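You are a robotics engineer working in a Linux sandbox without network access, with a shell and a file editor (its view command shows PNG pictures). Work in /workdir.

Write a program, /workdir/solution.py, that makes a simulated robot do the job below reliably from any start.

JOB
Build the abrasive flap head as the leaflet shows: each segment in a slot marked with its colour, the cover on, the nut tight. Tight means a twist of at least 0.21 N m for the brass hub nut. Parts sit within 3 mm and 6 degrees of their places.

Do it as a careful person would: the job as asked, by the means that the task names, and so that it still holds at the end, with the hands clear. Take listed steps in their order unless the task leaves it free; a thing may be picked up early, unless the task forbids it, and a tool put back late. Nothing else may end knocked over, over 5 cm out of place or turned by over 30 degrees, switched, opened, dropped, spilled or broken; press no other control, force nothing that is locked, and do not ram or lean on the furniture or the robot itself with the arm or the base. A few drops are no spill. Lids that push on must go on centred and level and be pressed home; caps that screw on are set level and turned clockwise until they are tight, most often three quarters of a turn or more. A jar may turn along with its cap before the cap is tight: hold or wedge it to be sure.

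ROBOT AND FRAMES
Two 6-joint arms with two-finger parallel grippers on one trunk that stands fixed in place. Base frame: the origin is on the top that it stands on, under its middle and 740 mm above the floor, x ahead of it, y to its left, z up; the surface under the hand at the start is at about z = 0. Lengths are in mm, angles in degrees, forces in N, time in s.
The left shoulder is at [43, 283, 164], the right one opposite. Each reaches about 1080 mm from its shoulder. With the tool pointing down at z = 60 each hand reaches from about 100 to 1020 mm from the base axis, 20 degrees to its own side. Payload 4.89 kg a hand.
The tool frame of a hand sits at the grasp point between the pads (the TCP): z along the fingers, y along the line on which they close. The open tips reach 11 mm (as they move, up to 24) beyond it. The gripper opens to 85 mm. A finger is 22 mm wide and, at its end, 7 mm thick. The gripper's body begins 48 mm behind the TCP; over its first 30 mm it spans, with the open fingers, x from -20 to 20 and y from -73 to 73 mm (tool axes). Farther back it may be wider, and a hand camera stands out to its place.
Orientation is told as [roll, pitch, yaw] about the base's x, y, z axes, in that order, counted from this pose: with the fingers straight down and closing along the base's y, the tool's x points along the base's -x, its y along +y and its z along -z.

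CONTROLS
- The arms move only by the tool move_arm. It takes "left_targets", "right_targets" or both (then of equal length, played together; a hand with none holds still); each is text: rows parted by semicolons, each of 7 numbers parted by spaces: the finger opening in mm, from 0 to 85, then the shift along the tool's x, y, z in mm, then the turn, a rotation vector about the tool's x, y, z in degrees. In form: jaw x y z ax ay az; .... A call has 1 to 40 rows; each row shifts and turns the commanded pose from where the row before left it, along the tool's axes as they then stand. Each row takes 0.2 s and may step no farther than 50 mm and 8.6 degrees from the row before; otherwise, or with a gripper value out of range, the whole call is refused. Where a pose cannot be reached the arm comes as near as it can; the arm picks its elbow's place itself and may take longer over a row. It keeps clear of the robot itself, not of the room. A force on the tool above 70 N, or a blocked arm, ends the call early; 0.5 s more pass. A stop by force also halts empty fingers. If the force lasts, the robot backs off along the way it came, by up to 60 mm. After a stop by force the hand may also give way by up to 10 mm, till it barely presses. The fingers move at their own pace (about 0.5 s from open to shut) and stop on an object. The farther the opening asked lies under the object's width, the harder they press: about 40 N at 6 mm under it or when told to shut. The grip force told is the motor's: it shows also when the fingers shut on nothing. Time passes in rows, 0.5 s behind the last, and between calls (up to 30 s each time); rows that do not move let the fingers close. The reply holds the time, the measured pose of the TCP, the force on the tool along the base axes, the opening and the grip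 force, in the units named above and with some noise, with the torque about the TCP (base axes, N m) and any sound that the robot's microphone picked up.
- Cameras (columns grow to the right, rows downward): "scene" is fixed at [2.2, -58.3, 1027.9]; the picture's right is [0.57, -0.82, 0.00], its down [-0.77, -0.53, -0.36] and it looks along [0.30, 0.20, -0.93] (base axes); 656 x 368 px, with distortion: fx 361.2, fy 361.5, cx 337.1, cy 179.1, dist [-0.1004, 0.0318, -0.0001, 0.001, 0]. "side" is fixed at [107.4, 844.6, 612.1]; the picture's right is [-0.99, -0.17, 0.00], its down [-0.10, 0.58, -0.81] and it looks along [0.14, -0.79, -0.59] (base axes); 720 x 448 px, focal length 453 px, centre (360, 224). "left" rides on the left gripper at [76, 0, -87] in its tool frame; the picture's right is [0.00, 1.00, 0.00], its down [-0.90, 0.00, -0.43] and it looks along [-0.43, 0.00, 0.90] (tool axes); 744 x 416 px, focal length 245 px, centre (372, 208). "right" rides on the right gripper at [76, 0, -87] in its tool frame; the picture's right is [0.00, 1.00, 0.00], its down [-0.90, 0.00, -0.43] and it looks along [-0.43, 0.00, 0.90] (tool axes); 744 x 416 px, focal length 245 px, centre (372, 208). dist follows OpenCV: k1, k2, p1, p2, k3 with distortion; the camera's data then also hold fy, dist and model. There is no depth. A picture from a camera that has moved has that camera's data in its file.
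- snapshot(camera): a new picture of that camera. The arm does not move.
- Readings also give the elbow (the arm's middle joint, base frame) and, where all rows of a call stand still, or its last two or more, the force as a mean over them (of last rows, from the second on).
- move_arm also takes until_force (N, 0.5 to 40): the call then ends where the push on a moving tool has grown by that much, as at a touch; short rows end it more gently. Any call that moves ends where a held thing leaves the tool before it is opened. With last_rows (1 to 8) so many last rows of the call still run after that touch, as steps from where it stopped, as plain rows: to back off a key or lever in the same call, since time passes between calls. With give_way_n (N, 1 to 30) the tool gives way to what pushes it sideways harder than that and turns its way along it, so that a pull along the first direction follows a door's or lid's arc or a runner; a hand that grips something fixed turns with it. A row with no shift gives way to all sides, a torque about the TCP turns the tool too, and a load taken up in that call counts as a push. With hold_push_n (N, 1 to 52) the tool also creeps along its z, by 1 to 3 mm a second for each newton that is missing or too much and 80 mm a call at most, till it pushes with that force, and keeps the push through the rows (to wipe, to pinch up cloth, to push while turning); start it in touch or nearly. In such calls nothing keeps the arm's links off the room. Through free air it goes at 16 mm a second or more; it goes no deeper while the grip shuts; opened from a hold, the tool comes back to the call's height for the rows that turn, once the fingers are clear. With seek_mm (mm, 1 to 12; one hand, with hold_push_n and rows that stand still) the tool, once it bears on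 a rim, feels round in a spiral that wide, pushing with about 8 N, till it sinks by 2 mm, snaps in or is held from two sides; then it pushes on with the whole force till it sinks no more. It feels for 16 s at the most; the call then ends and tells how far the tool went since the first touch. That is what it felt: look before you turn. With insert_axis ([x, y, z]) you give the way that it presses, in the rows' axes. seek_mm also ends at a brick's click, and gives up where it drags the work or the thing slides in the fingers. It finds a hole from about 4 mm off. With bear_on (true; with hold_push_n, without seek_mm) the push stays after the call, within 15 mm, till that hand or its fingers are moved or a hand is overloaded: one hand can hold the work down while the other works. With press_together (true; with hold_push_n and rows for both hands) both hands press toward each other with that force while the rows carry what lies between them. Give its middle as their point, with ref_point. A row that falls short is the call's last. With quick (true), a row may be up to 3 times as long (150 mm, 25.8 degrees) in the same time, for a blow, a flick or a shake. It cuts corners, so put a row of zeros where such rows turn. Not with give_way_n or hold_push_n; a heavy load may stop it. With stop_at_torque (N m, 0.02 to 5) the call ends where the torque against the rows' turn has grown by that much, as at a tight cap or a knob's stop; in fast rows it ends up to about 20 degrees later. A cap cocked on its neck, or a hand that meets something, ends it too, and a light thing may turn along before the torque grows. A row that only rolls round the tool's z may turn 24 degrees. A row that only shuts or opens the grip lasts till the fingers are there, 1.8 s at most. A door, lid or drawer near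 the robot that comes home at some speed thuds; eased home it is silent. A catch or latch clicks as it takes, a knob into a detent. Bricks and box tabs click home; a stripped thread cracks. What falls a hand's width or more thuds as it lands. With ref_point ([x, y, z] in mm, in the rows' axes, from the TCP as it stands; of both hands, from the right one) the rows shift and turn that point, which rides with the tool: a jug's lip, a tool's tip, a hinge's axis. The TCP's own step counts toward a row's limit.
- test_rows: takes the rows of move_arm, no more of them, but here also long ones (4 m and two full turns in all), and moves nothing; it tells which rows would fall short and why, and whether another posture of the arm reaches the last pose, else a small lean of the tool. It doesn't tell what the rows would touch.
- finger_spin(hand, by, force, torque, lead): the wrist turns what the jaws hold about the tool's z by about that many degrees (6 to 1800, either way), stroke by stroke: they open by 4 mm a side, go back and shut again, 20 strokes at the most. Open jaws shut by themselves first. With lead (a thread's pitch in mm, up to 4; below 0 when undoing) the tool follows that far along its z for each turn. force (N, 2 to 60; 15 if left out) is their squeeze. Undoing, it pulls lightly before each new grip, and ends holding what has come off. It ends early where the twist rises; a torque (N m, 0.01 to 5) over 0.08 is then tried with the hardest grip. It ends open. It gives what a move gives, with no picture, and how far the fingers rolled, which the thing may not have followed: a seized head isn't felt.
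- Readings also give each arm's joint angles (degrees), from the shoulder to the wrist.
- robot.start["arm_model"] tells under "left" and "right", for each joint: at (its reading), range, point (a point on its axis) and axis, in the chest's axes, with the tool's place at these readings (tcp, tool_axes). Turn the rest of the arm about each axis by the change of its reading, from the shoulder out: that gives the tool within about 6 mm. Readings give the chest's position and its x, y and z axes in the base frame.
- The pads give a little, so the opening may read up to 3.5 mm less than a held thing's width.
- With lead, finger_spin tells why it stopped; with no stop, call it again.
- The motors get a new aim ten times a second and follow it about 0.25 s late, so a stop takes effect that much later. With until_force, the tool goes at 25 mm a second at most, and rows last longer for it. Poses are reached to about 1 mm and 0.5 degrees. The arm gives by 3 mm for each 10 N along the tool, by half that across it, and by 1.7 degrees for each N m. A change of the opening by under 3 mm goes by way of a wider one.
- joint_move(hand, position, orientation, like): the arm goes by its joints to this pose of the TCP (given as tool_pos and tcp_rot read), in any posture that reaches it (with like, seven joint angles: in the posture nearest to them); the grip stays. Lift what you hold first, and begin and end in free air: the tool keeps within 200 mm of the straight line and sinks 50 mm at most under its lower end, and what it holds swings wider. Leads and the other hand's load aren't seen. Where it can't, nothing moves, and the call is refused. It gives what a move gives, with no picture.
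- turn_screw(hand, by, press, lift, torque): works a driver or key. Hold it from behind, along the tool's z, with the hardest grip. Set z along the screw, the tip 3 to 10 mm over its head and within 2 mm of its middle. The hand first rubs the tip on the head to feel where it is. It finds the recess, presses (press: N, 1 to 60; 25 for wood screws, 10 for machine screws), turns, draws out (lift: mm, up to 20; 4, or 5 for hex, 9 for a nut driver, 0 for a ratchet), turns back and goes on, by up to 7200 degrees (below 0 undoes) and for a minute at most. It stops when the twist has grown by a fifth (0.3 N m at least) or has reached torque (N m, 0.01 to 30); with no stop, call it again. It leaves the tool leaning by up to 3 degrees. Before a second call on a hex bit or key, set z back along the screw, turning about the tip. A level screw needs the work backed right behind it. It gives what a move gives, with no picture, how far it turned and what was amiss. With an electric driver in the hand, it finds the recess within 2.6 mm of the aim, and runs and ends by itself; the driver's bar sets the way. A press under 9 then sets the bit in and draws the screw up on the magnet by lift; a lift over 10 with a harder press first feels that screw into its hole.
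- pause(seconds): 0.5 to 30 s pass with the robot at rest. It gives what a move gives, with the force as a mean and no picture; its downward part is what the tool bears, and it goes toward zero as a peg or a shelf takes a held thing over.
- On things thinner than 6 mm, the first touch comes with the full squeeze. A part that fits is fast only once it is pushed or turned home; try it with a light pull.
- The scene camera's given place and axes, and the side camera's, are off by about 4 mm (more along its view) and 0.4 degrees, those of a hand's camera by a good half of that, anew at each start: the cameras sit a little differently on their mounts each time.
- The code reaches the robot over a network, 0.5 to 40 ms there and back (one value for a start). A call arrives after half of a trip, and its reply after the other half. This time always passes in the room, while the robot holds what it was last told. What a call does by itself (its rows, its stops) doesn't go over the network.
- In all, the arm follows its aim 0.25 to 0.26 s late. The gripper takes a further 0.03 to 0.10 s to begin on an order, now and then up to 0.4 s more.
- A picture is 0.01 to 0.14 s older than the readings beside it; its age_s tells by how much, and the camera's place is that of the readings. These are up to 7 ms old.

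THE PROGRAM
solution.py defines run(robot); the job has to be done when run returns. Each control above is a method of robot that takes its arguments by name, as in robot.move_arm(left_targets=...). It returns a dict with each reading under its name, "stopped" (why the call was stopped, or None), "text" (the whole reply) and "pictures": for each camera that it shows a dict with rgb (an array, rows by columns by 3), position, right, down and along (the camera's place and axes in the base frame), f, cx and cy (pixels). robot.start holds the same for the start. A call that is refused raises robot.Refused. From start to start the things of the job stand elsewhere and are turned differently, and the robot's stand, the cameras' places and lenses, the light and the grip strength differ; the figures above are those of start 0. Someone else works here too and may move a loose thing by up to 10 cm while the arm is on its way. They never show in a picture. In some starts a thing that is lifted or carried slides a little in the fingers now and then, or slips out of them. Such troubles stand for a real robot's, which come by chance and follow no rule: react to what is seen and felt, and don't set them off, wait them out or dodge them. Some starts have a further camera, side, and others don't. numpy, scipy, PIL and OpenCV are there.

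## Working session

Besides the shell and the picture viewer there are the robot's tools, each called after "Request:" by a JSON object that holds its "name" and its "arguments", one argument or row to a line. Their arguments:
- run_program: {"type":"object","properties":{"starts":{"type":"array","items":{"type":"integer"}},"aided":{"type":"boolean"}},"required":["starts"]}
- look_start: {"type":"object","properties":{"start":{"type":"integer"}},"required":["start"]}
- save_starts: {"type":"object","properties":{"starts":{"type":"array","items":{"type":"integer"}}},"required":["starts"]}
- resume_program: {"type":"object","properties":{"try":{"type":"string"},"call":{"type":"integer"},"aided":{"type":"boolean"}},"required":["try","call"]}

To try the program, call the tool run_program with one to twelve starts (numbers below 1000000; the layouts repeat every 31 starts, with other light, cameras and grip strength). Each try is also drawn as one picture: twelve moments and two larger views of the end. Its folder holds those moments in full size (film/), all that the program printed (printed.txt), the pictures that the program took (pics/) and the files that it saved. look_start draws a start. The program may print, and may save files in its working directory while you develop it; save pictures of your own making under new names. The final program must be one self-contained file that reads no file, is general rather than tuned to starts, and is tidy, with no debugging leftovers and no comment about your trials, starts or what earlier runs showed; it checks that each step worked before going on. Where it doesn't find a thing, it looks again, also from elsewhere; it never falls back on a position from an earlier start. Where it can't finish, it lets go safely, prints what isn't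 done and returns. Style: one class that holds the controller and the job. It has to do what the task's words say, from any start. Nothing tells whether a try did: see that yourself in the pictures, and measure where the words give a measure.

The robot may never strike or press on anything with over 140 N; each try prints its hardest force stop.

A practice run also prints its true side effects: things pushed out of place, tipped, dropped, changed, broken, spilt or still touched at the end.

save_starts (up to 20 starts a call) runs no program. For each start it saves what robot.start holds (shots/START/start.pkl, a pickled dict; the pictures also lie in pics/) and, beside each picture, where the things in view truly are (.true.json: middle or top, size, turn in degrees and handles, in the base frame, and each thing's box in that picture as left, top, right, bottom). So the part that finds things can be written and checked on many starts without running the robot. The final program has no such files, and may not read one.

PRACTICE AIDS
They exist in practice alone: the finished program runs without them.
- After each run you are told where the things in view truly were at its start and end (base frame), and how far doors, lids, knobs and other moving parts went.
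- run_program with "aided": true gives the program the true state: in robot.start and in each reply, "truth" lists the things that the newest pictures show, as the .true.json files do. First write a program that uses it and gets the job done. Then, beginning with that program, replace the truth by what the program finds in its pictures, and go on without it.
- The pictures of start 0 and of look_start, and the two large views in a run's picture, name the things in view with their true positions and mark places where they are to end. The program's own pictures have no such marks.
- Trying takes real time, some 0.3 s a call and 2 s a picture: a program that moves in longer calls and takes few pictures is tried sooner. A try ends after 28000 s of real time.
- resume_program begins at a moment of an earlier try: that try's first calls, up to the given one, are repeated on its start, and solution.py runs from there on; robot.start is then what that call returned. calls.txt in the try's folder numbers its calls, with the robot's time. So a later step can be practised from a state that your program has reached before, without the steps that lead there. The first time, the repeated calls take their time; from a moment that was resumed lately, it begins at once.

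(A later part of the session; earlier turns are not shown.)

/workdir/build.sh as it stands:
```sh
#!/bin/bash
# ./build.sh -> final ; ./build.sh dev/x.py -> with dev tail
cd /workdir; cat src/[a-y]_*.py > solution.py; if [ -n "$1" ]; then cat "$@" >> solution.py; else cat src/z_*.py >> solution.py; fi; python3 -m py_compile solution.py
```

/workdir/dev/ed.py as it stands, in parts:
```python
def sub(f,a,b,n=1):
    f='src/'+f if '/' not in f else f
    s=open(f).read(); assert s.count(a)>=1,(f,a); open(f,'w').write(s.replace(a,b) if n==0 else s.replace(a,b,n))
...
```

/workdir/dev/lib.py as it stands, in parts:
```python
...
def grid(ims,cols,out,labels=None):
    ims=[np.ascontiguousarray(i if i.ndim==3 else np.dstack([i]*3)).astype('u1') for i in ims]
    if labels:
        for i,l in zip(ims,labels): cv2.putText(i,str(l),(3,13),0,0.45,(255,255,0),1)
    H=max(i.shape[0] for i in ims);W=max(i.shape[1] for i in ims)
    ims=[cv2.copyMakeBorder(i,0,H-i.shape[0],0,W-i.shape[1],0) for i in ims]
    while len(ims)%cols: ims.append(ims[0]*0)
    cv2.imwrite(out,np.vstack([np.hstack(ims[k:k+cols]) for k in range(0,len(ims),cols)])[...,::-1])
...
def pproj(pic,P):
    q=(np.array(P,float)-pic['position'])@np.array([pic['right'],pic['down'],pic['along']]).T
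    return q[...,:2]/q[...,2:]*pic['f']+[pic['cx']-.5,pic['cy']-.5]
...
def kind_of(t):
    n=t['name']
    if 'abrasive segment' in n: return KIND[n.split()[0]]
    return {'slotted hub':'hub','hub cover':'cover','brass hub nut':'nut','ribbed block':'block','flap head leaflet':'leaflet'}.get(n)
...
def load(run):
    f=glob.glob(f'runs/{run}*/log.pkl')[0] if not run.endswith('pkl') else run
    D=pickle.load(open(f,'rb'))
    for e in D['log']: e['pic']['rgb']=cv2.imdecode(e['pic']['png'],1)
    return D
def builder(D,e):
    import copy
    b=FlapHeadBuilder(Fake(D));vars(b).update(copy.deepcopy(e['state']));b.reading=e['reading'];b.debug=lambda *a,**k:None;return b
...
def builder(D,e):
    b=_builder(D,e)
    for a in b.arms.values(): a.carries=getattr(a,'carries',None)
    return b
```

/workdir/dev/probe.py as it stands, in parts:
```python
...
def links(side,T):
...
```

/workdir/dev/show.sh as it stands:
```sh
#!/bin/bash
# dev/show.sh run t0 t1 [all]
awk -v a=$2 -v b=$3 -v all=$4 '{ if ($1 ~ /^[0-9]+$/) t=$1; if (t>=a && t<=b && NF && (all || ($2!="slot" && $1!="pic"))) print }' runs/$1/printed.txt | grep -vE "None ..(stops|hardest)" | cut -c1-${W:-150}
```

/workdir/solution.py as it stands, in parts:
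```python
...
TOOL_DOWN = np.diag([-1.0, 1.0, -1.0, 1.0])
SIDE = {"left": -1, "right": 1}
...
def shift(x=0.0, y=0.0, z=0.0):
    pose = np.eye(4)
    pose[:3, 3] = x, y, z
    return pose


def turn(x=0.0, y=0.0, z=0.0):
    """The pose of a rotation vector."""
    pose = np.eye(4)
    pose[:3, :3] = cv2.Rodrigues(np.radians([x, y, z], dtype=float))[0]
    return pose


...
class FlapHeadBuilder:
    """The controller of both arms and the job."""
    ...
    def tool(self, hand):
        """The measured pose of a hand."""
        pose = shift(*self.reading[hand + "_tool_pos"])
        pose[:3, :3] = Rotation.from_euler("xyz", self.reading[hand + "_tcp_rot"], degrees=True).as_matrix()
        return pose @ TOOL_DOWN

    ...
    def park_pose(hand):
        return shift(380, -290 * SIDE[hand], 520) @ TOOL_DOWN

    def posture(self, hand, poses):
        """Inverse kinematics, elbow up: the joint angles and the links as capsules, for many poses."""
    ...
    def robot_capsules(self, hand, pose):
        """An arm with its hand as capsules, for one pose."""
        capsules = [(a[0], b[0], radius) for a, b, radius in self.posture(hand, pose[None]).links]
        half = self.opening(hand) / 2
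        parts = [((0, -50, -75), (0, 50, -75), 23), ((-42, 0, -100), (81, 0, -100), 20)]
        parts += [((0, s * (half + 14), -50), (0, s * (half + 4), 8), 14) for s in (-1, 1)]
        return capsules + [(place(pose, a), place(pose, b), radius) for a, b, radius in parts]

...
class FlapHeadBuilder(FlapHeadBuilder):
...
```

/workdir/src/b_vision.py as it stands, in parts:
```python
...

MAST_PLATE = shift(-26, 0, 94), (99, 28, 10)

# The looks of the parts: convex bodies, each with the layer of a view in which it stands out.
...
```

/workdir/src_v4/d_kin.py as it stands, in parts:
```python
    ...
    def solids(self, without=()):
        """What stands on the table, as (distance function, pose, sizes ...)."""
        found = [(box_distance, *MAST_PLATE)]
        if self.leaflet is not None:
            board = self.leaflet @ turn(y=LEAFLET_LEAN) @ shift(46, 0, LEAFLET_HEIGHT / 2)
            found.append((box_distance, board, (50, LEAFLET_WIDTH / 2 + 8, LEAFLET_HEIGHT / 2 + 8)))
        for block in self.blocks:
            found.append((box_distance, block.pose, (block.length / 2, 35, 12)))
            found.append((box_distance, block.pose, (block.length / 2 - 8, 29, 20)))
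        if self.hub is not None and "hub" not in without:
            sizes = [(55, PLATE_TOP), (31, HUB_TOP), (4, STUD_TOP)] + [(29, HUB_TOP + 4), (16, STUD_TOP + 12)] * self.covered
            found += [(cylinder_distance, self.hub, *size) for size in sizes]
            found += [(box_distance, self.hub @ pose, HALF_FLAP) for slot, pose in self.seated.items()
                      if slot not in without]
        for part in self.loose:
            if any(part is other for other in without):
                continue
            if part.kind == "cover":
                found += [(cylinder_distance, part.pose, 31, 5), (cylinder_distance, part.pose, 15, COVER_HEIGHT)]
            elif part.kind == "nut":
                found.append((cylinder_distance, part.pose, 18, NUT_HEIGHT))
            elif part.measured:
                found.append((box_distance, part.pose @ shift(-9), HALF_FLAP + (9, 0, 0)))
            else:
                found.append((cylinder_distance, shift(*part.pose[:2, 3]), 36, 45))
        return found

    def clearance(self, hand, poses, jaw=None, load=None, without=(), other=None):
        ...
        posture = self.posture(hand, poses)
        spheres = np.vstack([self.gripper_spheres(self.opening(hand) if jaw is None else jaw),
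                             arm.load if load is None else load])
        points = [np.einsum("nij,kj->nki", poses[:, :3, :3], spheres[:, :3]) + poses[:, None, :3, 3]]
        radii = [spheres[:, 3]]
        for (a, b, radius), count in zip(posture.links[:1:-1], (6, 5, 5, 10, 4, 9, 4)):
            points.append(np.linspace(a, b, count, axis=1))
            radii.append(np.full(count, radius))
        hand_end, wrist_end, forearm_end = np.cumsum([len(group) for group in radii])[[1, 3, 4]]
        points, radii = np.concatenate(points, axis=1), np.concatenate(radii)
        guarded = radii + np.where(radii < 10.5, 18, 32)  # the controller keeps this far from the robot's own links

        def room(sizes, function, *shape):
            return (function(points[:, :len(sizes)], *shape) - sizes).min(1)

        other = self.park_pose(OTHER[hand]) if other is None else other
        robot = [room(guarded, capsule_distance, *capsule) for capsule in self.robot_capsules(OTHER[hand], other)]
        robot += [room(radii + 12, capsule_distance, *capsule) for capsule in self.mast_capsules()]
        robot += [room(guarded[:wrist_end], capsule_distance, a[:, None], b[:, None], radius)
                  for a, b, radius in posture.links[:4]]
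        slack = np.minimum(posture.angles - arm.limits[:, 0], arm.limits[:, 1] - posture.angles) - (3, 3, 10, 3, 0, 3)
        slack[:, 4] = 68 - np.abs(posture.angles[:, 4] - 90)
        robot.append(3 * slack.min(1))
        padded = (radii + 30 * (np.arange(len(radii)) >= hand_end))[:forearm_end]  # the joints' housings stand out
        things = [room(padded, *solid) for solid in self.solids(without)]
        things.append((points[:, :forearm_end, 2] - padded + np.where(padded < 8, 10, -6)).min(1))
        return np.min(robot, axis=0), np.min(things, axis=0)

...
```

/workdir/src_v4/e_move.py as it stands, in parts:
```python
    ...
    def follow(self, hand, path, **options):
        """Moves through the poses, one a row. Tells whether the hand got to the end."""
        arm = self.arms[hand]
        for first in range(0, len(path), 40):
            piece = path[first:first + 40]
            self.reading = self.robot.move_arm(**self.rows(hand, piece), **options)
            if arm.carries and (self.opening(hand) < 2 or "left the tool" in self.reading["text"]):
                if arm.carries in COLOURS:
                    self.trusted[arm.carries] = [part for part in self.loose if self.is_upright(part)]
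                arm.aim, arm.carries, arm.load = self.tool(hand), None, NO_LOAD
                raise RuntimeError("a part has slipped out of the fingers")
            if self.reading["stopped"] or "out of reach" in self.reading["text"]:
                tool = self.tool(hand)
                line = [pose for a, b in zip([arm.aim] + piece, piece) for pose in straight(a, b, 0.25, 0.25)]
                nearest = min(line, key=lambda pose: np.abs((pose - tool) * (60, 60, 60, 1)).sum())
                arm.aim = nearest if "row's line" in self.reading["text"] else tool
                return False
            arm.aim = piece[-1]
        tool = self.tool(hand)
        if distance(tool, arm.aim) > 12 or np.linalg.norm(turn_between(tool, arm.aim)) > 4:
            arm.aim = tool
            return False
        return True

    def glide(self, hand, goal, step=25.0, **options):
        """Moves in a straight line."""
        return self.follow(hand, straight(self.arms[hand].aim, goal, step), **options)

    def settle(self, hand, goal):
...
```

```bash
cd /workdir; for s in 36 40 56 41 27 29; do echo == $s; grep -E "DROP|Not done|Stopped|CRASH|Error|built" runs/031_start$s/printed.txt | cut -c1-140; done
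```

```text
== 36
914 DROP cover [352.3, -84.2, 131.6] {(379.0, -157.0, 8.0, 0)}
960 DROP cover [278.3, 95.8, 146.3] {(289.0, 73.0, 58.0, 2)}
1065 DROP nut [267.1, 153.9, 150.5] {(280.0, 171.0, 9.0, 0)}
1118 DROP nut [238.7, 111.1, 154.1] {(37.0, 76.0, 16.0, 90)}
1419 DROP nut [283.1, 94.8, 158.0] {(305.0, 74.0, 53.0, 1)}
The flap head is built.
== 40
514 DROP cover [236.6, -158.7, 137.2] {(213.0, -134.0, 8.0, 0)}
559 DROP cover [312.4, -233.9, 146.7] {(296.0, -232.0, 56.0, 4)}
682 DROP nut [236.6, -102.1, 151.0] set()
864 DROP nut [383.3, -129.4, 151.6] {(375.0, -121.0, 9.0, 180)}
1271 DROP nut [397.9, -163.9, 159.5] {(394.0, -128.0, 15.0, 55)}
The flap head is built.
== 56
752 DROP cover [241.6, -140.8, 139.8] {(263.0, -174.0, 8.0, 0)}
799 DROP cover [259.2, 12.4, 146.4] {(268.0, -31.0, 58.0, 2)}
947 DROP nut [323.2, 39.4, 147.4] {(372.0, 59.0, 9.0, 0)}
1015 DROP nut [250.5, -63.7, 154.4] {(280.0, -90.0, 15.0, 90)}
1273 DROP nut [223.6, -95.8, 150.7] {(252.0, -96.0, 9.0, 0)}
The flap head is built.
== 41
680 DROP cover [315.7, -152.0, 140.5] {(358.0, -276.0, 8.0, 0)}
725 DROP cover [257.5, -145.6, 140.1] {(287.0, -187.0, 8.0, 0)}
819 DROP nut [286.0, -141.0, 152.1] {(342.0, -84.0, 16.0, 90)}
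1095 DROP nut [313.4, -49.0, 145.6] {(305.0, -62.0, 14.0, 158)}
Not done: put the nut on, run the nut down, tighten the nut
== 27
528 DROP cover [287.0, -53.8, 144.5] {(300.0, -10.0, 8.0, 180)}
1151 DROP cover [328.7, -154.9, 146.9] {(333.0, -59.0, 57.0, 2)}
1396 DROP nut [216.5, -63.7, 148.4] {(203.0, -66.0, 9.0, 180)}
2282 DROP nut [329.1, -37.7, 151.7] {(301.0, 61.0, 9.0, 180)}
Not done: put the nut on, run the nut down, tighten the nut
== 29
789 DROP cover [155.6, -158.1, 126.8] {(142.0, -182.0, 8.0, 0)}
836 DROP cover [212.6, -109.4, 132.0] {(224.0, -131.0, 23.0, 33)}
1040 DROP nut [314.7, -35.7, 157.4] {(227.0, 29.0, 9.0, 0)}
1113 DROP nut [256.8, -67.5, 159.5] {(105.0, -215.0, 16.0, 90)}
Not done: put the nut on, run the nut down, tighten the nut
```

View /workdir/runs/031_start41/film.png

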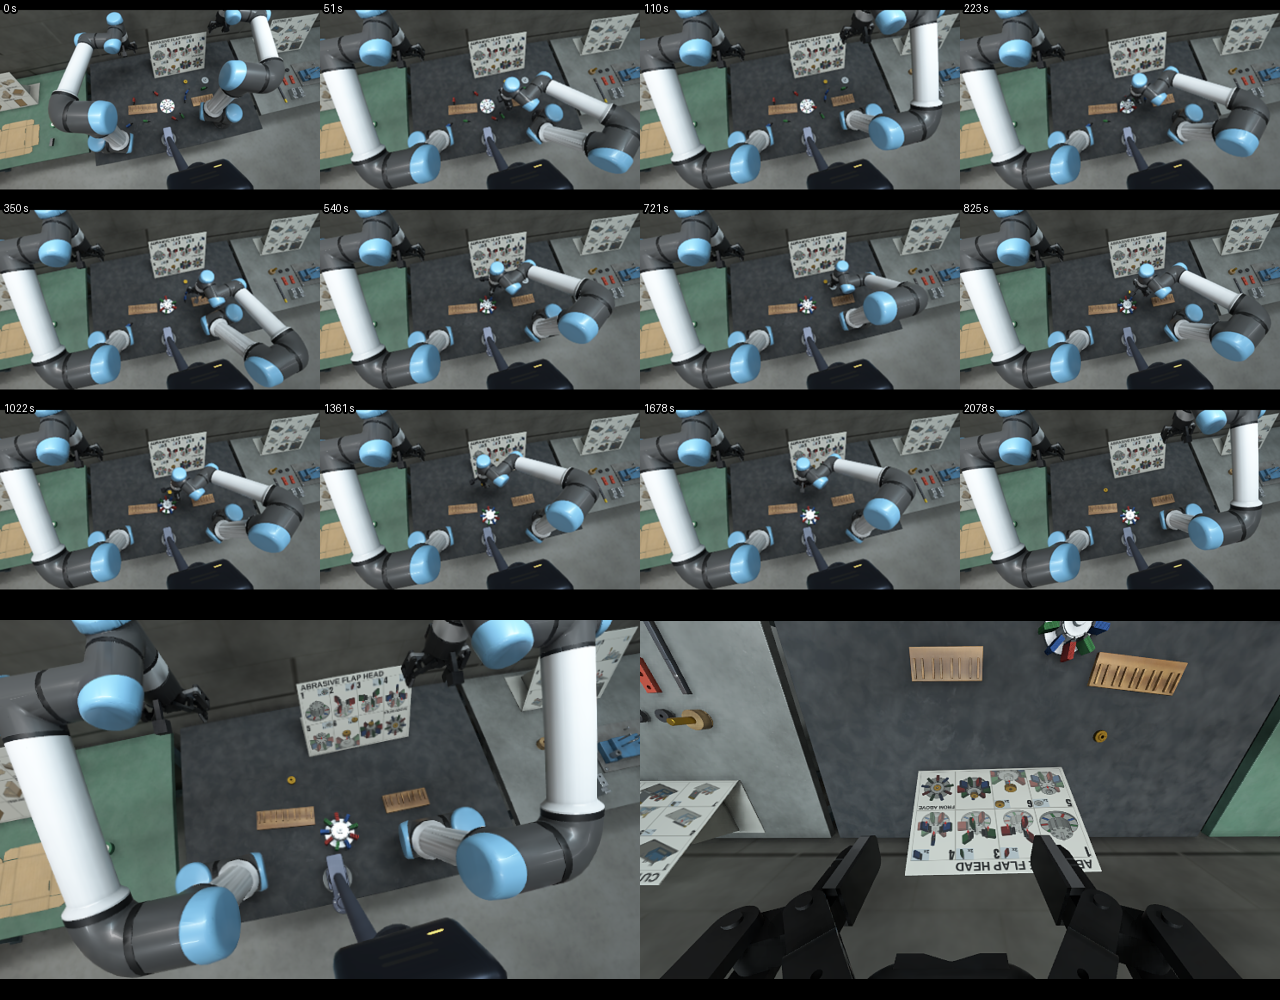

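```bash
cd /workdir && dev/show.sh 031_start41 1090 1700 | grep -vE " hub | cover (True|False)| nut 0" | cut -c1-120 | head -90
```

```text
1092 closed 30.90 22.80 [0.0, -0.4, -0.3] [0.28, -0.23, -0.74]
   !! call 727 1097.0 None {'heard': 'thud'}
1095 DROP nut [313.4, -49.0, 145.6] {(305.0, -62.0, 14.0, 158)}
Looking again: a part has slipped out of the fingers
1122 stray nut
1122 STEP set a red segment straight 7
1129 stray nut
1139 measure nut 1.07 True [307.66, -62.97, 23.41] -29 162
1149 stray nut
1165 closed 7.70 22.80 [-1.2, 2.1, 1.2] [-0.77, 0.38, 0.46]
1184 STEP set a red segment straight 8
1216 touched [1.28, 0.3, 1.07]
1218 closed 11.70 22.80 [-0.5, -1.8, 0.4] [1.21, 0.09, -1.13]
1226 STEP put the nut on 9
1233 measure nut 1.19 True [301.01, -60.85, 18.0] -180 180
1233 pick right nut 32.00 50.00 10.49 [301.01, -60.85, 24.76] slant 0.00 [-1.0, 0.0, -0.0]
1269 pre 0.83 [0.6, -0.05, -0.0]
1272 touched [-0.11, -0.1, 1.06]
1274 closed 32.20 22.30 [0.2, -0.8, 0.4] [-0.41, 0.9, -0.04]
1277 put down 263.24 [370.0, -40.0, 18.0] 180.00
1294 down -0.30
1296 STEP put the nut on 10
1302 measure nut 1.18 True [370.93, -40.3, 18.0] -180 180
1302 pick right nut 32.00 50.00 11.04 [370.93, -40.3, 24.76] slant 0.00 [-0.97, -0.26, 0.0]
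1344 pre 0.81 [0.23, 0.03, -0.0]
1349 closed 31.00 22.90 [2.3, -0.2, 2.3] [-0.72, -0.79, -1.54]
1352 put down 263.00 [370.0, -40.0, 18.0] 180.00
1368 down -0.20
1370 STEP put the nut on 11
1390 measure nut 1.17 True [370.59, -39.56, 18.0] -180 180
1390 pick right nut 32.00 50.00 11.05 [370.59, -39.56, 24.76] slant 0.00 [0.0, 1.0, 0.0]
1429 pre 0.87 [0.4, 0.3, -0.0]
1434 closed 32.00 22.60 [0.9, -0.1, 0.4] [1.14, -1.81, -0.04]
1436 put down 263.22 [370.0, -40.0, 18.0] 180.00
Looking again: a part has slipped out of the fingers
1469 STEP put the nut on 12
1475 measure nut 1.12 True [370.7, -39.23, 18.0] 180 180
1475 pick right nut 32.00 50.00 11.05 [370.7, -39.23, 24.76] slant 0.00 [-0.97, 0.26, -0.0]
1517 pre 0.89 [0.64, -0.08, 0.0]
1522 closed 32.10 22.80 [-0.7, -0.9, 0.2] [0.81, 0.19, -0.94]
1525 put down 263.08 [370.0, -40.0, 18.0] 180.00
1537 down -0.20
1539 STEP put the nut on 13
1545 measure nut 1.19 True [370.24, -39.97, 18.0] -180 180
1545 pick right nut 32.00 50.00 11.04 [370.24, -39.97, 24.76] slant 0.00 [-0.71, 0.71, -0.0]
1585 pre 0.94 [0.54, 0.11, 0.0]
1590 closed 32.30 22.80 [1.0, -0.2, 0.7] [-0.61, 1.37, -2.04]
1593 put down 262.93 [370.0, -40.0, 18.0] 180.00
1606 down -0.00
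1608 STEP put the nut on 14
1632 measure nut 1.18 True [367.98, -40.13, 18.0] 180 180
1632 pick right nut 32.00 50.00 11.03 [367.98, -40.13, 24.76] slant 0.00 [0.97, -0.26, -0.0]
1670 pre 0.96 [-0.05, 0.42, -0.0]
1676 closed 32.20 22.40 [-0.7, 0.0, 0.5] [0.27, 1.28, -0.94]
1678 put down 263.26 [355.0, -160.0, 18.0] 180.00
1688 down -0.40
1690 STEP put the nut on 15
1696 measure nut 1.18 True [354.66, -158.46, 18.0] -180 180
1696 pick right nut 32.00 50.00 10.12 [354.66, -158.46, 24.76] slant 0.00 [-0.87, 0.5, -0.0]
```

```bash
cd /workdir && dev/show.sh 031_start27 520 2400 | grep -E "measure|put down|down|!!|touched|pick|push" | awk '$2=="measure"{printf "\n%s M%s %s t%s", $1,$3,$4,$NF;next} $2=="pick"{printf " pick s%s",$12;next} $2=="put"{printf " put t%s",$NF;next} $2=="down"{printf " d%s",$3;next} {printf " %s", substr($0,1,130)}'; echo; dev/show.sh 031_start29 1113 1300 | cut -c1-120 | grep -vE " hub | cover (True|False)| nut 0" | head -30
```

```text
550 Mcover 0.63 t6
557 Mcover 0.46 t144 571 touched [-0.3, -0.07, 0.91]
581 Mcover 0.45 t144
588 Mcover 1.18 t180 pick s0.00 put t180.00 d-0.10
632 Mcover 1.19 t180 pick s60.00    !! call 399 655.4 stopped in row 13 (right hand): the arm was blocked (hand on something outside); the commanded pose is now th    !! call 400 659.7 stopped in row 15 (right hand): the arm was blocked (hand on something outside); the commanded pose is now th    !! call 401 661.5 stopped in row 2 (right hand): the arm was blocked (hand on something outside); the commanded pose is now the
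666 Mcover 1.19 t180 pick s60.00    !! call 406 686.0 stopped in row 8 (right hand): the arm was blocked (hand on something outside); the commanded pose is now the    !! call 407 689.5 stopped in row 15 (right hand): the force on the tool passed its limit at 70 N (the readings are from after t    !! call 408 690.2 stopped in row 2 (right hand): the arm was blocked (hand on something outside); the commanded pose is now the    !! call 409 693.0 None {'the right wrist leant on something, up to 7 N': ''}
715 Mcover 1.19 t180 pick s60.00    !! call 425 736.4 stopped in row 9 (right hand): the arm was blocked (hand on something outside); the commanded pose is now the    !! call 426 737.4 stopped in row 2 (right hand): the arm was blocked (hand on something outside); the commanded pose is now the    !! call 427 742.2 stopped in row 16 (right hand): the arm was blocked (hand on something outside); the commanded pose is now th
748 Mcover 1.19 t180 pick s0.00 put t180.00 d-0.20
805 Mcover 1.19 t180 pick s0.00 put t180.00 d0.00
881 Mcover 1.19 t180 pick s0.00 put t180.00 d-0.10
935 Mcover 1.19 t180 pick s0.00 put t180.00 d-0.20
986 Mcover 1.19 t180 pick s0.00 put t180.00 d-0.20
1065 Mcover 1.19 t180 pick s45.00 put t75.00 d1.77
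1135 Mcover 1.19 t0 pick s0.00
1174 Mcover 1.08 t2
1182 Mcover 0.94 t176 pick s56.41 1219 touched [-0.89, -0.14, -6.36]
1266 Mcover 0.28 t144
1266 Mcover 0.23 t144
1278 Mcover 0.26 t144
1316 Mcover 0.33 t144
1330 Mcover 0.94 t2
1330 Mcover 0.26 t144 pick s2.46
1377 Mnut 1.17 t0 pick s0.00 1390 touched [-0.68, -0.06, 1.06]
1425 Mnut 1.07 t180 pick s15.00 put t180.00 d0.10
1468 Mnut 1.13 t180 pick s60.00    !! call 792 1492.0 stopped in row 14 (right hand): the arm was blocked (hand on something outside); the commanded pose is now t    !! call 793 1493.0 stopped in row 3 (right hand): the arm was blocked (hand on something outside); the commanded pose is now th    !! call 794 1493.9 stopped in row 2 (right hand): the arm was blocked (hand on something outside); the commanded pose is now th    !! call 795 1494.8 None {'the right wrist leant on something, up to 7 N': ''}
1501 Mnut 1.17 t180 pick s60.00    !! call 804 1526.5 stopped in row 9 (right hand): the arm was blocked (hand on something outside); the commanded pose is now th    !! call 805 1527.5 stopped in row 2 (right hand): the arm was blocked (hand on something outside); the commanded pose is now th    !! call 806 1528.3 stopped in row 2 (right hand): the arm was blocked (hand on something outside); the commanded pose is now th    !! call 807 1530.8 None {'the right wrist leant on something, up to 9 N': ''}
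1535 Mnut 1.10 t180 pick s60.00    !! call 815 1558.7 stopped in row 8 (right hand): the arm was blocked (hand on something outside); the commanded pose is now th    !! call 816 1560.4 stopped in row 2 (right hand): the arm was blocked (hand on something outside); the commanded pose is now th    !! call 817 1561.3 stopped in row 2 (right hand): the arm was blocked (hand on something outside); the commanded pose is now th    !! call 818 1563.7 None {'the right wrist leant on something, up to 7 N': ''}
1588 Mnut 1.10 t180 pick s0.00
1623 Mnut 0.93 t180 pick s60.00    !! call 852 1646.9 stopped in row 11 (right hand): the arm was blocked (hand on something outside); the commanded pose is now t    !! call 853 1647.8 stopped in row 2 (right hand): the force on the tool passed its limit at 70 N (the readings are from after t    !! call 854 1648.6 stopped in row 2 (right hand): the arm was blocked (hand on something outside); the commanded pose is now th    !! call 855 1651.5 None {'the right wrist leant on something, up to 8 N': ''}
1656 Mnut 1.13 t180 pick s60.00    !! call 863 1677.5 stopped in row 8 (right hand): the arm was blocked (hand on something outside); the commanded pose is now th    !! call 864 1679.3 stopped in row 2 (right hand): the arm was blocked (hand on something outside); the commanded pose is now th    !! call 865 1680.2 stopped in row 2 (right hand): the arm was blocked (hand on something outside); the commanded pose is now th    !! call 866 1683.1 None {'the right wrist leant on something, up to 15 N': ''}
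1704 Mnut 1.05 t180 pick s60.00    !! call 886 1726.0 stopped in row 7 (right hand): the arm was blocked (hand on something outside); the commanded pose is now th    !! call 887 1726.8 stopped in row 2 (right hand): the arm was blocked (hand on something outside); the commanded pose is now th    !! call 888 1727.6 stopped in row 2 (right hand): the arm was blocked (hand on something outside); the commanded pose is now th    !! call 889 1730.3 None {'the right wrist leant on something, up to 7 N': ''}
1734 Mnut 1.15 t180 pick s0.00 put t180.00 d0.30
1787 Mnut 1.17 t180 pick s0.00 put t180.00 d0.10
1868 Mnut 1.04 t180 pick s0.00 put t180.00 d0.10
1930 Mnut 1.07 t180 pick s0.00 put t180.00 d-0.30
1992 Mnut 1.08 t180 pick s0.00 put t180.00 d-0.40
2062 Mnut 1.12 t180 pick s45.00 put t75.00 d1.36
2169 Mnut 0.85 t90 pick s46.92 2190 touched [0.06, -1.9, -4.22]
2219 Mnut 0.92 t90 pick s30.00 put t0.00 d-0.97
2265 Mnut 1.19 t0 pick s0.00    !! call 1162 2285.9 None {'heard': 'thud'}
2320 Mnut 1.11 t180 pick s45.00 put t75.00 d1.55 Not done: put the nut on, run the nut down, tighten the nut
1113 DROP nut [256.8, -67.5, 159.5] {(105.0, -215.0, 16.0, 90)}
Looking again: a part has slipped out of the fingers
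1144 STEP set a red segment straight 3
1161 closed 12.00 43.80 [0.5, -1.6, -0.1] [1.36, -0.39, -0.69]
1177 STEP set a green segment straight 4
1189 closed 11.90 43.70 [0.3, -0.2, 0.9] [0.34, -0.19, 0.18]
1198 STEP put the nut on 5
1222 STEP put the nut on 6
1256 STEP put the nut on 7
1263 STEP put the nut on 8
1283 pick right nut 32.00 50.00 28.81 [90.44, -207.15, 26.18] slant 46.92 [-0.68, 0.26, 0.68]
1297 pre 0.62 [-0.0, -0.29, 0.14]
```

```bash
cd /workdir && grep -E "call (399|400|401|406|407|408|792|793) " runs/031_start27/printed.txt | cut -c1-330; grep -E "^ *(398|399|400|401|402)[ :.]" runs/031_start27/calls.txt | cut -c1-200;  dev/show.sh 031_start27 630 670 all | grep -E "pick|pic"; ls runs/031_start27/film
```

```text
   !! call 399 655.4 stopped in row 13 (right hand): the arm was blocked (hand on something outside); the commanded pose is now the measured one {'the right wrist leant on something, up to 78 N': ''}
   !! call 400 659.7 stopped in row 15 (right hand): the arm was blocked (hand on something outside); the commanded pose is now the measured one {'the right wrist leant on something, up to 75 N': ''}
   !! call 401 661.5 stopped in row 2 (right hand): the arm was blocked (hand on something outside); the commanded pose is now the measured one {'the right wrist leant on something, up to 96 N': ''}
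   !! call 406 686.0 stopped in row 8 (right hand): the arm was blocked (hand on something outside); the commanded pose is now the measured one {'the right wrist leant on something, up to 195 N': ''}
   !! call 407 689.5 stopped in row 15 (right hand): the force on the tool passed its limit at 70 N (the readings are from after the stop); the commanded pose is now the measured one {'the right wrist leant on something, up to 126 N': ''}
   !! call 408 690.2 stopped in row 2 (right hand): the arm was blocked (hand on something outside); the commanded pose is now the measured one {'the right wrist leant on something, up to 64 N': ''}
   !! call 792 1492.0 stopped in row 14 (right hand): the arm was blocked (hand on something outside); the commanded pose is now the measured one {'the right wrist leant on something, up to 72 N': ''}
   !! call 793 1493.0 stopped in row 3 (right hand): the arm was blocked (hand on something outside); the commanded pose is now the measured one {'the right wrist leant on something, up to 39 N': ''}
398 631.8 s snapshot
399 655.4 s move_arm
400 659.7 s move_arm
401 661.5 s move_arm
402 663.9 s move_arm
632 pick right cover 58.00 76.00 33.91 [394.21, -264.43, 20.67] slant 60.00 [0.5, -0.0, 0.87]
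   pic 86 call 403 right examine views_of
   pic 87 call 405 right examine views_of
666 pick right cover 58.00 76.00 63.91 [394.18, -264.47, 20.67] slant 60.00 [0.5, -0.0, 0.87]
00_0s.png
01_50s.png
02_128s.png
03_212s.png
04_328s.png
05_655s.png
06_831s.png
07_1157s.png
08_1353s.png
09_1652s.png
10_2281s.png
11_2393s.png
```

View /workdir/runs/031_start27/film.png

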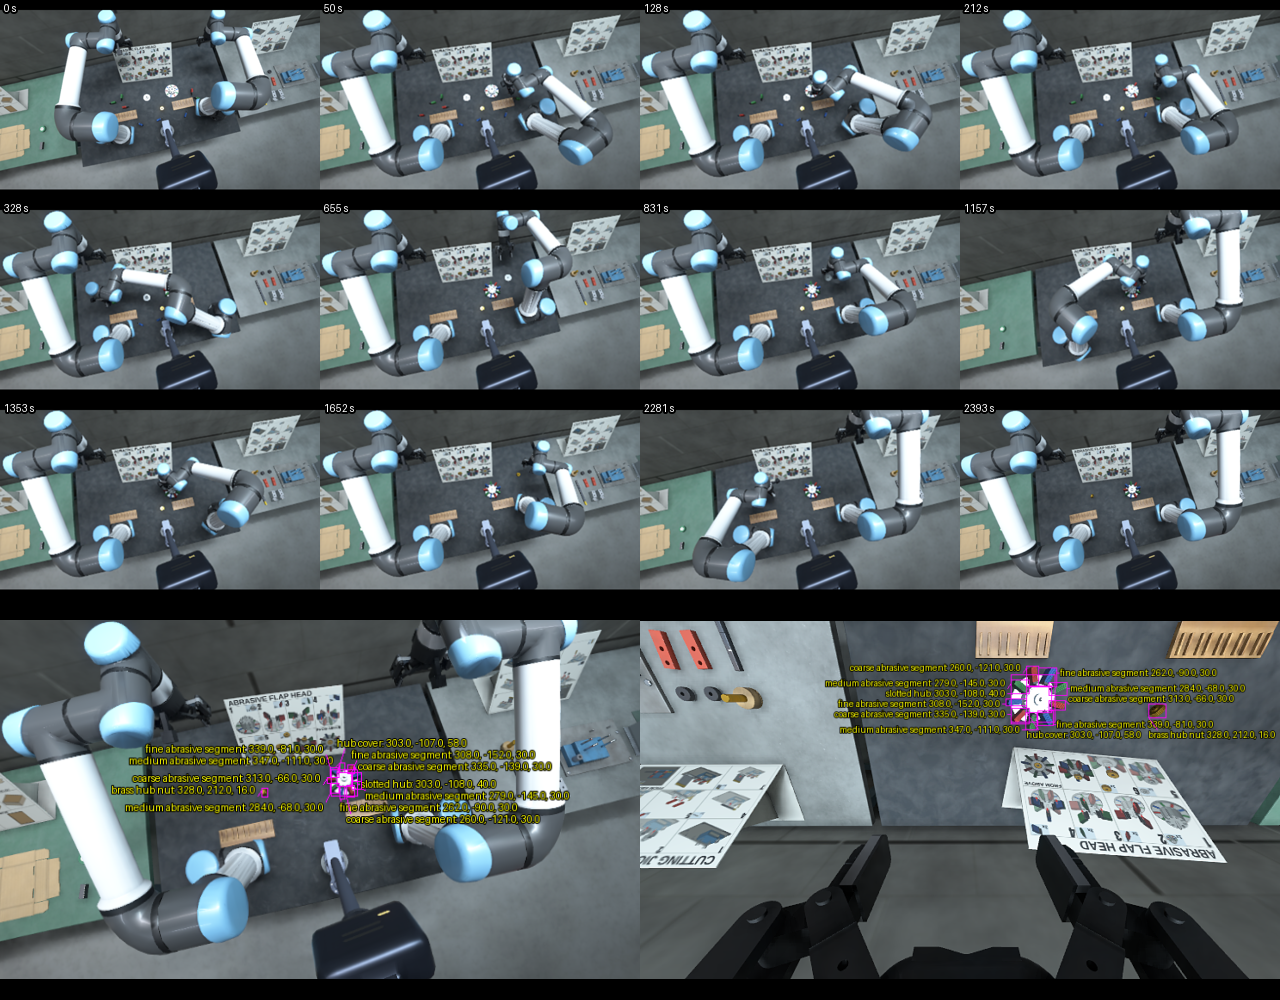

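```bash
cd /workdir; cat > /tmp/a.py <<'EOF'
exec(open('dev/lib.py').read())
from solution import *
D=load('031_start27');L=D['log']
b=builder(D,L[86])
for goal in [shift(394,-264,20.7)@turn(y=60)@turn(z=180)@TOOL_DOWN]:
  print(goal[:3,0],goal[:3,2])
  for back in (0,45,100,180):
    p=b.posture('right',(goal@shift(z=-back))[None]);print(back,[(a[0].round(),c[0].round(),r) for a,c,r in p.links[-3:]])
p=b.posture('right',b.park_pose('right')[None]);print([(a[0].round(),c[0].round(),r) for a,c,r in p.links[-3:]])
import json
for s in sorted(map(int,os.listdir('shots'))):
    S=pickle.load(open(f'shots/{s}/start.pkl','rb'));T={}
    for f in glob.glob(f'shots/{s}/pics/*.true.json'):
        j=json.load(open(f))
        for t in (j if isinstance(j,list) else j.get('things',[])): T[t['name']]=t
    b=FlapHeadBuilder(Record(start=S))
    far=[max(max(a[0],c[0])+r for a,c,r in b.robot_capsules(h,b.tool(h))) for h in SIDE]
    print(s,np.round(far),T.get('flap head leaflet',{}).get('centre'),[n for n in T if not kind_of(T[n])][:3])
EOF
python3 /tmp/a.py
```

```text
[ 0.5  -0.   -0.87] [-0.87  0.   -0.5 ]
0 [(array([ 559., -413.,  228.]), array([ 554., -273.,  228.]), 44), (array([ 549., -266.,  237.]), array([ 609., -264.,  133.]), 44), (array([ 621., -264.,  152.]), array([ 495., -264.,   79.]), 41)]
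45 [(array([ 598., -413.,  251.]), array([ 593., -273.,  251.]), 44), (array([ 588., -266.,  259.]), array([ 648., -264.,  156.]), 44), (array([ 660., -264.,  174.]), array([ 534., -264.,  102.]), 41)]
100 [(array([ 645., -413.,  278.]), array([ 640., -273.,  278.]), 44), (array([ 635., -266.,  287.]), array([ 695., -264.,  183.]), 44), (array([ 708., -264.,  202.]), array([ 582., -264.,  129.]), 41)]
180 [(array([ 714., -412.,  318.]), array([ 710., -273.,  318.]), 44), (array([ 704., -266.,  327.]), array([ 764., -264.,  223.]), 44), (array([ 777., -264.,  242.]), array([ 651., -264.,  169.]), 41)]
[(array([ 278., -436.,  762.]), array([ 280., -296.,  762.]), 44), (array([ 270., -289.,  762.]), array([ 390., -290.,  762.]), 44), (array([ 380., -290.,  782.]), array([ 380., -290.,  637.]), 41)]
0 [612. 586.] [574.0, 83.0, 133.0] []
1 [600. 574.] [547.0, 108.0, 133.0] []
2 [452. 592.] [576.0, -156.0, 133.0] []
3 [612. 519.] [577.0, -25.0, 133.0] []
4 [527. 506.] [601.0, -75.0, 133.0] []
5 [600. 736.] [569.0, -119.0, 133.0] []
6 [621. 550.] [573.0, -169.0, 133.0] []
7 [605. 685.] [532.0, -11.0, 133.0] []
8 [574. 585.] [586.0, -52.0, 133.0] []
9 [705. 597.] [560.0, -3.0, 133.0] []
10 [614. 634.] [587.0, -200.0, 133.0] []
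12 [621. 513.] [581.0, -198.0, 133.0] []
13 [534. 545.] [584.0, -197.0, 133.0] ['brass stop peg']
14 [622. 604.] [559.0, 106.0, 133.0] []
15 [537. 493.] [580.0, -78.0, 133.0] []
16 [634. 626.] [548.0, -32.0, 133.0] []
17 [641. 630.] [577.0, -32.0, 133.0] []
18 [567. 536.] [560.0, 93.0, 133.0] []
19 [616. 586.] [573.0, -83.0, 133.0] []
20 [615. 603.] [579.0, -41.0, 133.0] []
21 [637. 623.] [606.0, 136.0, 133.0] []
22 [673. 688.] [537.0, -10.0, 133.0] []
23 [536. 628.] [607.0, 8.0, 133.0] ['brass stop peg']
24 [596. 571.] [590.0, 84.0, 133.0] []
25 [618. 588.] [537.0, -202.0, 133.0] []
26 [622. 690.] [592.0, -104.0, 133.0] []
27 [595. 585.] [539.0, 58.0, 133.0] []
28 [688. 567.] [593.0, -118.0, 133.0] []
29 [667. 611.] [579.0, -59.0, 133.0] []
30 [601. 698.] [604.0, 64.0, 133.0] []
31 [666. 592.] [574.0, 83.0, 133.0] []
32 [754. 625.] [547.0, 108.0, 133.0] []
33 [452. 454.] [576.0, -156.0, 133.0] []
34 [618. 628.] [577.0, -25.0, 133.0] []
42 [576. 701.] [520.0, 20.0, 133.0] []
```

```bash
cd /workdir && cat > /tmp/a.py <<'EOF'
exec(open('dev/lib.py').read())
from solution import *
ims=[];lab=[];seen=set()
for f in sorted(glob.glob('runs/0[23]*/log.pkl'))[::-1]:
    s=int(f.split('start')[1].split('/')[0])
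    if s%31 in seen: continue
    D=pickle.load(open(f,'rb'));L=D['log'][:2]
    if len(L)<2 or L[0]['tag'][1]!='survey': continue
    seen.add(s%31)
    im=np.zeros((150,300,3),'u1');X,Y=np.meshgrid(1000-8.*np.arange(150),1200-8.*np.arange(300),indexing='ij')
    for e in L:
        rgb=cv2.imdecode(e['pic']['png'],1);P=np.float32(pproj(e['pic'],np.dstack([X,Y,0*X])));w=cv2.remap(rgb,P,None,cv2.INTER_LINEAR)
        m=(Y>0) if e['hand']=='left' else (Y<=0);im[m]=w[m]
    im=np.uint8(255*(im/255)**.7)
    for x in (700,800): im[(1000-x)//8,::6]=(255,0,0)
    for y in (700,-700): im[::6,(1200-y)//8]=(255,0,0)
    ims.append(im);lab.append(s)
grid(ims,5,'v_x.png',lab)
EOF
python3 /tmp/a.py
```

```text
(no output)
```

View /workdir/v_x.png

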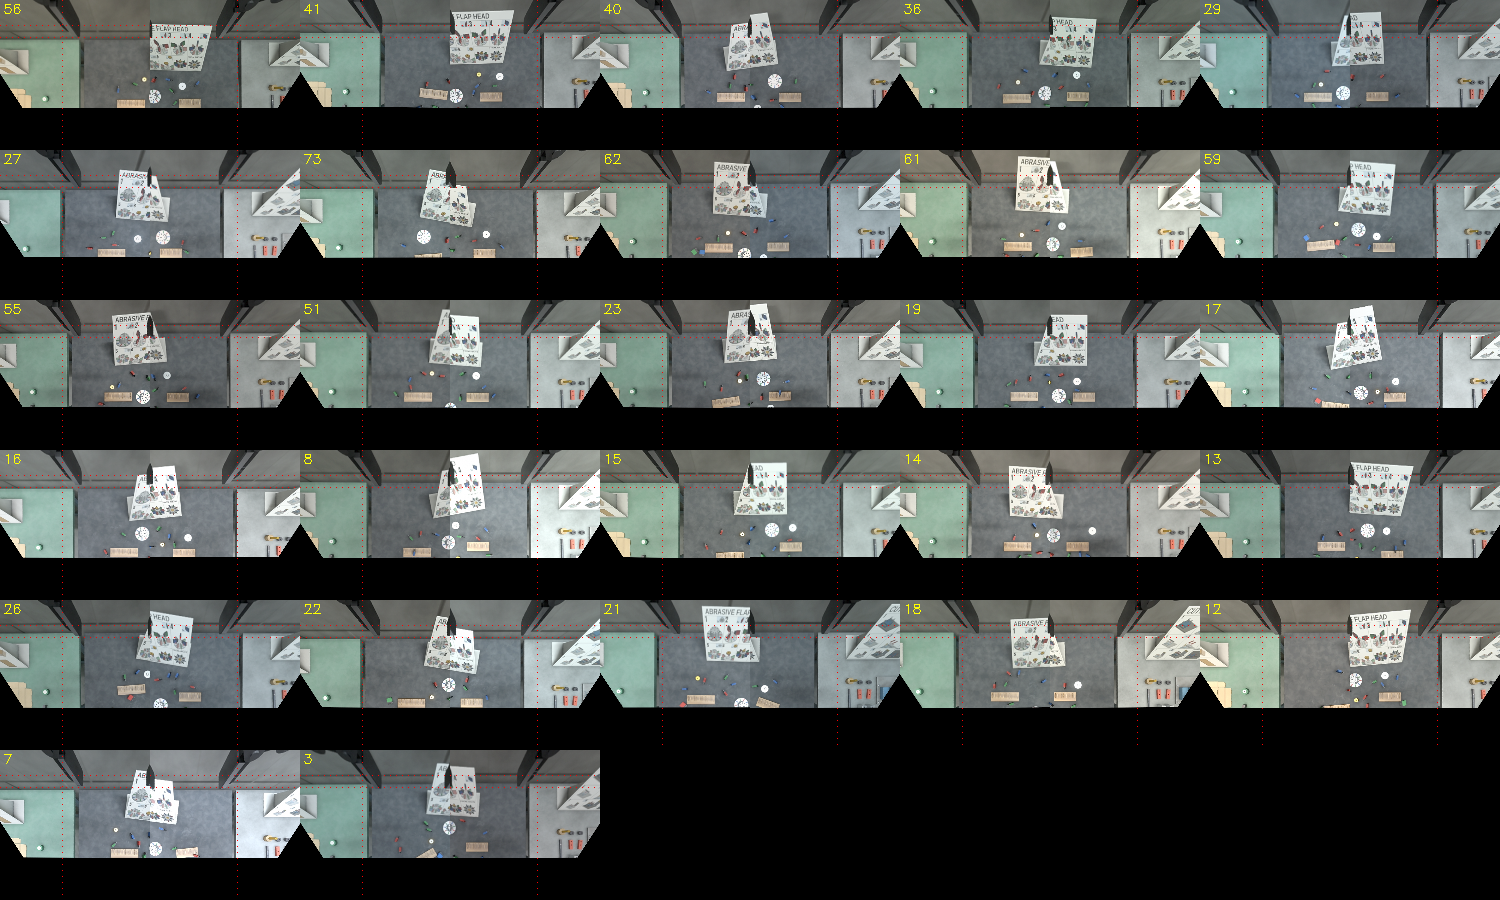

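```bash
cd /workdir && grep -l "leant" runs/*/printed.txt; dev/show.sh 031_start29 1197 1600 | cut -c1-130 | grep -vE " hub | cover (True|False)|^[0-9]* nut 0" | head -50; python3 - <<'EOF'
exec(open('dev/ed.py').read())
sub('b_vision.py','MAST_PLATE = shift(-26, 0, 94), (99, 28, 10)\n','''# Boxes to keep out of, each as a pose and half its sizes: the plate on the mast; the wall and the benches on both sides.
MAST_PLATE = shift(-26, 0, 94), (99, 28, 10)
SURROUNDINGS = [(shift(1220), (500, 3000, 3000))]
SURROUNDINGS += [(shift(x, side * y), (1000, 500, z)) for side in (-1, 1) for x, y, z in ((0, 1220, 110), (1380, 1270, 320))]
''')
sub('d_kin.py','found = [(box_distance, *MAST_PLATE)]','found = [(box_distance, *shape) for shape in (MAST_PLATE, *SURROUNDINGS)]')
sub('d_kin.py','"""What stands on the table, as','"""What stands on the table and round it, as')
sub('d_kin.py','hand_end, wrist_end, forearm_end = np.cumsum([len(group) for group in radii])[[1, 3, 4]]','flange_end, wrist_end, forearm_end = np.cumsum([len(group) for group in radii])[[1, 3, 4]]')
sub('d_kin.py','>= hand_end','>= flange_end')
sub('e_move.py','''                return True
        return False

    def park''','''                return True
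            if self.reading["stopped"]:
                break
        return False

    def park''')
EOF
cat dev/t_plan.py
```

```text
runs/028_start17/printed.txt
runs/029_start17/printed.txt
runs/031_start27/printed.txt
runs/031_start56/printed.txt
1198 STEP put the nut on 5
1222 STEP put the nut on 6
1256 measure nut 0.41 False [77.33, -610.72, 5.6] -90 41
1256 measure nut 0.43 False [170.71, -613.43, 15.76] 108 90
1256 STEP put the nut on 7
1263 measure nut 0.43 False [185.95, -623.21, 15.76] 153 90
1263 STEP put the nut on 8
1283 measure nut 0.87 True [112.68, -221.34, 15.76] 118 90
1283 pick right nut 32.00 50.00 28.81 [90.44, -207.15, 26.18] slant 46.92 [-0.68, 0.26, 0.68]
1297 pre 0.62 [-0.0, -0.29, 0.14]
1301 touched [-0.49, -1.59, -4.89]
1303 STEP put the nut on 9
1311 measure nut 0.86 True [112.6, -220.75, 15.76] -4 90
1311 pick right nut 32.00 50.00 34.56 [90.11, -206.97, 26.18] slant 46.92 [0.68, -0.26, 0.68]
1326 pre 0.63 [-0.0, 0.19, -2.5]
1330 touched [0.92, 0.85, -5.46]
1332 STEP put the nut on 10
1345 measure nut 0.45 False [175.43, -630.5, 15.76] 59 90
1345 measure nut 0.41 False [275.24, -651.93, 15.76] 15 90
1345 STEP put the nut on 11
1377 measure nut 0.43 False [155.4, -643.7, 5.6] 117 41
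1377 STEP put the nut on 12
1384 measure nut 0.46 False [121.1, -624.77, 15.76] 89 90
1384 STEP put the nut on 13
1392 measure nut 0.39 False [60.91, -630.24, 15.76] 87 90
1392 measure nut 0.45 False [132.66, -625.25, 5.6] -93 41
1392 STEP put the nut on 14
1418 measure nut 1.06 True [112.76, -221.6, 15.76] 147 90
1418 pick right nut 32.00 50.00 58.80 [90.43, -207.56, 26.18] slant 46.92 [-0.68, 0.26, 0.68]
1435 pre 0.63 [-0.0, -0.35, 0.65]
1439 touched [1.22, -0.99, -3.85]
1441 STEP put the nut on 15
1458 STEP put the nut on 16
1477 measure nut 0.90 True [111.85, -220.79, 15.76] -51 90
1477 pick right nut 32.00 50.00 64.27 [89.49, -206.8, 26.18] slant 46.92 [0.68, -0.26, 0.68]
1493 pre 0.61 [-0.0, -0.45, -2.7]
1496 touched [1.49, 1.44, -5.66]
1498 STEP put the nut on 17
1535 STEP put the nut on 18
1536 STEP put the nut on 19
Not done: put the nut on, run the nut down, tighten the nut
exec(open('dev/lib.py').read())
from solution import *
import json
def world(n):
    st=pickle.load(open(f'shots/{n}/start.pkl','rb'));b=FlapHeadBuilder(Record(start=st));T={}
    for f in glob.glob(f'shots/{n}/pics/*.true.json'):
        j=json.load(open(f))
        for t in (j if isinstance(j,list) else j['things']):
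            if kind_of(t): T[(t['name'],*t['centre'])]=t
    for t in T.values():
        k=kind_of(t);P=shift(*t['centre'][:2])@turn(z=t['yaw'])
        if k=='leaflet': b.leaflet=P@turn(z=90)@shift(-94)
        elif k=='hub': b.hub=P@turn(z=30)
        elif k=='block': b.blocks.append(Record(pose=P,length=t['size'][0]))
        else: b.loose.append(Record(kind=k,pose=seg_pose(t) if k in COLOURS else P,measured=True,t=t))
    for h in SIDE: b.arms[h].aim=b.park_pose(h)
    return b
if __name__=='__main__':
  for n in [int(a) for a in sys.argv[1:]] or [42 if i==11 else i for i in range(31)]:
    b=world(n);o=[];t0=time.time()
    b.reach=lambda *a:True;b.look=lambda h:h
    for kd in(*COLOURS,'cover','nut'):
        for p in [p for p in b.loose if p.kind==kd]:
            b.failed=[];s=''
            if not b.views_of((*p.pose[:2,3],18),p): s+='NOVIEW '
            g=tilt(p.pose[:3,2])<50 and b.plan(p,b.hub_places(kd),True,5 if kd=='nut' else 35)
            for k in range(3):
                if g: break
                g=b.plan(p,b.free_places(kd,True,(p,)))
                if not g: s+='NOGRASP ';break
                b.loose=[q for q in b.loose if q is not p]
                t=b.best_target(g.hand,relative(g.pose,p.pose),g.width,b.free_places(kd));s+='move(%s w%d s%d c%.0f)'%(g.hand[0],g.width,tilt(-g.pose[:3,2]),g.cost+t[0]);p.pose=t[1]
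                g=tilt(p.pose[:3,2])<50 and b.plan(p,b.hub_places(kd),True,5 if kd=='nut' else 35)
            b.loose=[q for q in b.loose if q is not p]
            if g:
                t=b.best_target(g.hand,relative(g.pose,p.pose),g.width,b.hub_places(kd))
                if kd in COLOURS: k=min(range(9),key=lambda k:distance(b.hub@seat(k),t[1]));b.seated[k]=seat(k)
                sl=tilt(-g.pose[:3,2]);fc=kd in COLOURS and relative(g.pose,p.pose)[0,0]>0
                if sl>1 or fc or g.cost+t[0]>36: s+='%s s%.0f %s c%.0f'%(g.hand[0],sl,'back'*int(fc),g.cost+t[0])
            else: s+='FAIL'
            if s: o.append('%s%s: %s'%(kd,[int(x) for x in p.t['centre'][:2]],s))
    print(n,b.hub[:2,3],len(b.blocks),' | '.join(o),'t%.0f'%(time.time()-t0),flush=True)
```

```bash
cd /workdir && grep -B6 -A2 "leant" runs/031_start56/printed.txt | grep -v " pic " | cut -c1-260 | head -20; grep -B4 "leant" runs/029_start17/printed.txt | cut -c1-260 | head -12; sed -n '/points = \[np.einsum/,/guarded =/p' src/d_kin.py
```

```text
246 measure red 0.95 True [430.55, 259.86, 6.0] -120 90
250 chamfer 0 -25 0.99 1.04
260 chamfer 180 -10 0.98 2.37
260 pick left red 50.00 68.00 28.23 [443.14, 263.3, 24.2] slant 45.00 [-0.0, -1.0, 0.0]
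   !! call 157 274.9 stopped in row 15 (left hand): the arm was blocked; the commanded pose is now the measured one {'the left wrist leant on something, up to 43 N': ''}
   !! call 158 275.9 stopped in row 3 (left hand): the arm was blocked (hand on something outside); the commanded pose is now the measured one {'the left wrist leant on something, up to 44 N': ''}
   !! call 159 277.5 stopped in row 2 (left hand): the arm was blocked (hand on something outside); the commanded pose is now the measured one {'the left wrist leant on something, up to 69 N': ''}
278 STEP put a red segment in 2
[326.3, 80.9, 40.8] [57.6, 40.7, 0.0, 144.1, 227.1, 137.0, -141.2] [202.2, 183.5, 487.1] None [] [[202. 221.  96.]]
[326.5, 81.0, 38.3] [57.6, 41.2, 0.0, 144.0, 227.5, 137.0, -141.2] [201.7, 178.7, 484.4] None [] [[202. 221.  93.]]
[325.8, 80.0, 36.2] [57.8, 41.7, 0.0, 143.8, 227.7, 137.2, -141.1] [205.9, 175.5, 481.2] None [] [[202. 220.  91.]]
[326.1, 80.1, 34.3] [57.7, 42.1, 0.0, 143.8, 228.1, 137.1, -141.1] [205.6, 175.8, 479.9] None [] [[202. 220.  89.]]
[325.8, 80.0, 33.1] [57.7, 42.4, 0.0, 143.7, 228.4, 137.1, -141.1] [206.9, 175.4, 479.4] None ['the left forearm leant on something, up to 34 N'] [[202. 220.  88.]]
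        points = [np.einsum("nij,kj->nki", poses[:, :3, :3], spheres[:, :3]) + poses[:, None, :3, 3]]
        radii = [spheres[:, 3]]
        for (a, b, radius), count in zip(posture.links[:1:-1], (6, 5, 5, 10, 4, 9, 4)):
            points.append(np.linspace(a, b, count, axis=1))
            radii.append(np.full(count, radius))
        flange_end, wrist_end, forearm_end = np.cumsum([len(group) for group in radii])[[1, 3, 4]]
        points, radii = np.concatenate(points, axis=1), np.concatenate(radii)
        guarded = radii + np.where(radii < 10.5, 18, 32)  # the controller keeps this far from the robot's own links
```

```bash
cd /workdir && cat > dev/exp7.py <<'EOF'
def run(robot):
    import pickle
    st = dict(robot.start)
    b = FlapHeadBuilder.__new__(FlapHeadBuilder); b.reading = st
    b.arms = {h: Record(base=np.array([0., -SIDE[h] * 283, 164]), jaw=85) for h in SIDE}
    for h in SIDE: print(h, st[h + '_tool_pos'], st[h + '_tcp_rot'], st[h + '_joint angles'])
EOF
./build.sh dev/exp7.py; python3 - <<'EOF'
exec(open('dev/lib.py').read())
from solution import *
st=pickle.load(open('shots/27/start.pkl','rb'));b=FlapHeadBuilder(Record(start=st));print(b.arms['left'].base,b.arms['right'].base)
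EOF
```

```text
[ 59.9 420.1 163.9] [  59.9 -419.9  163.9]
```

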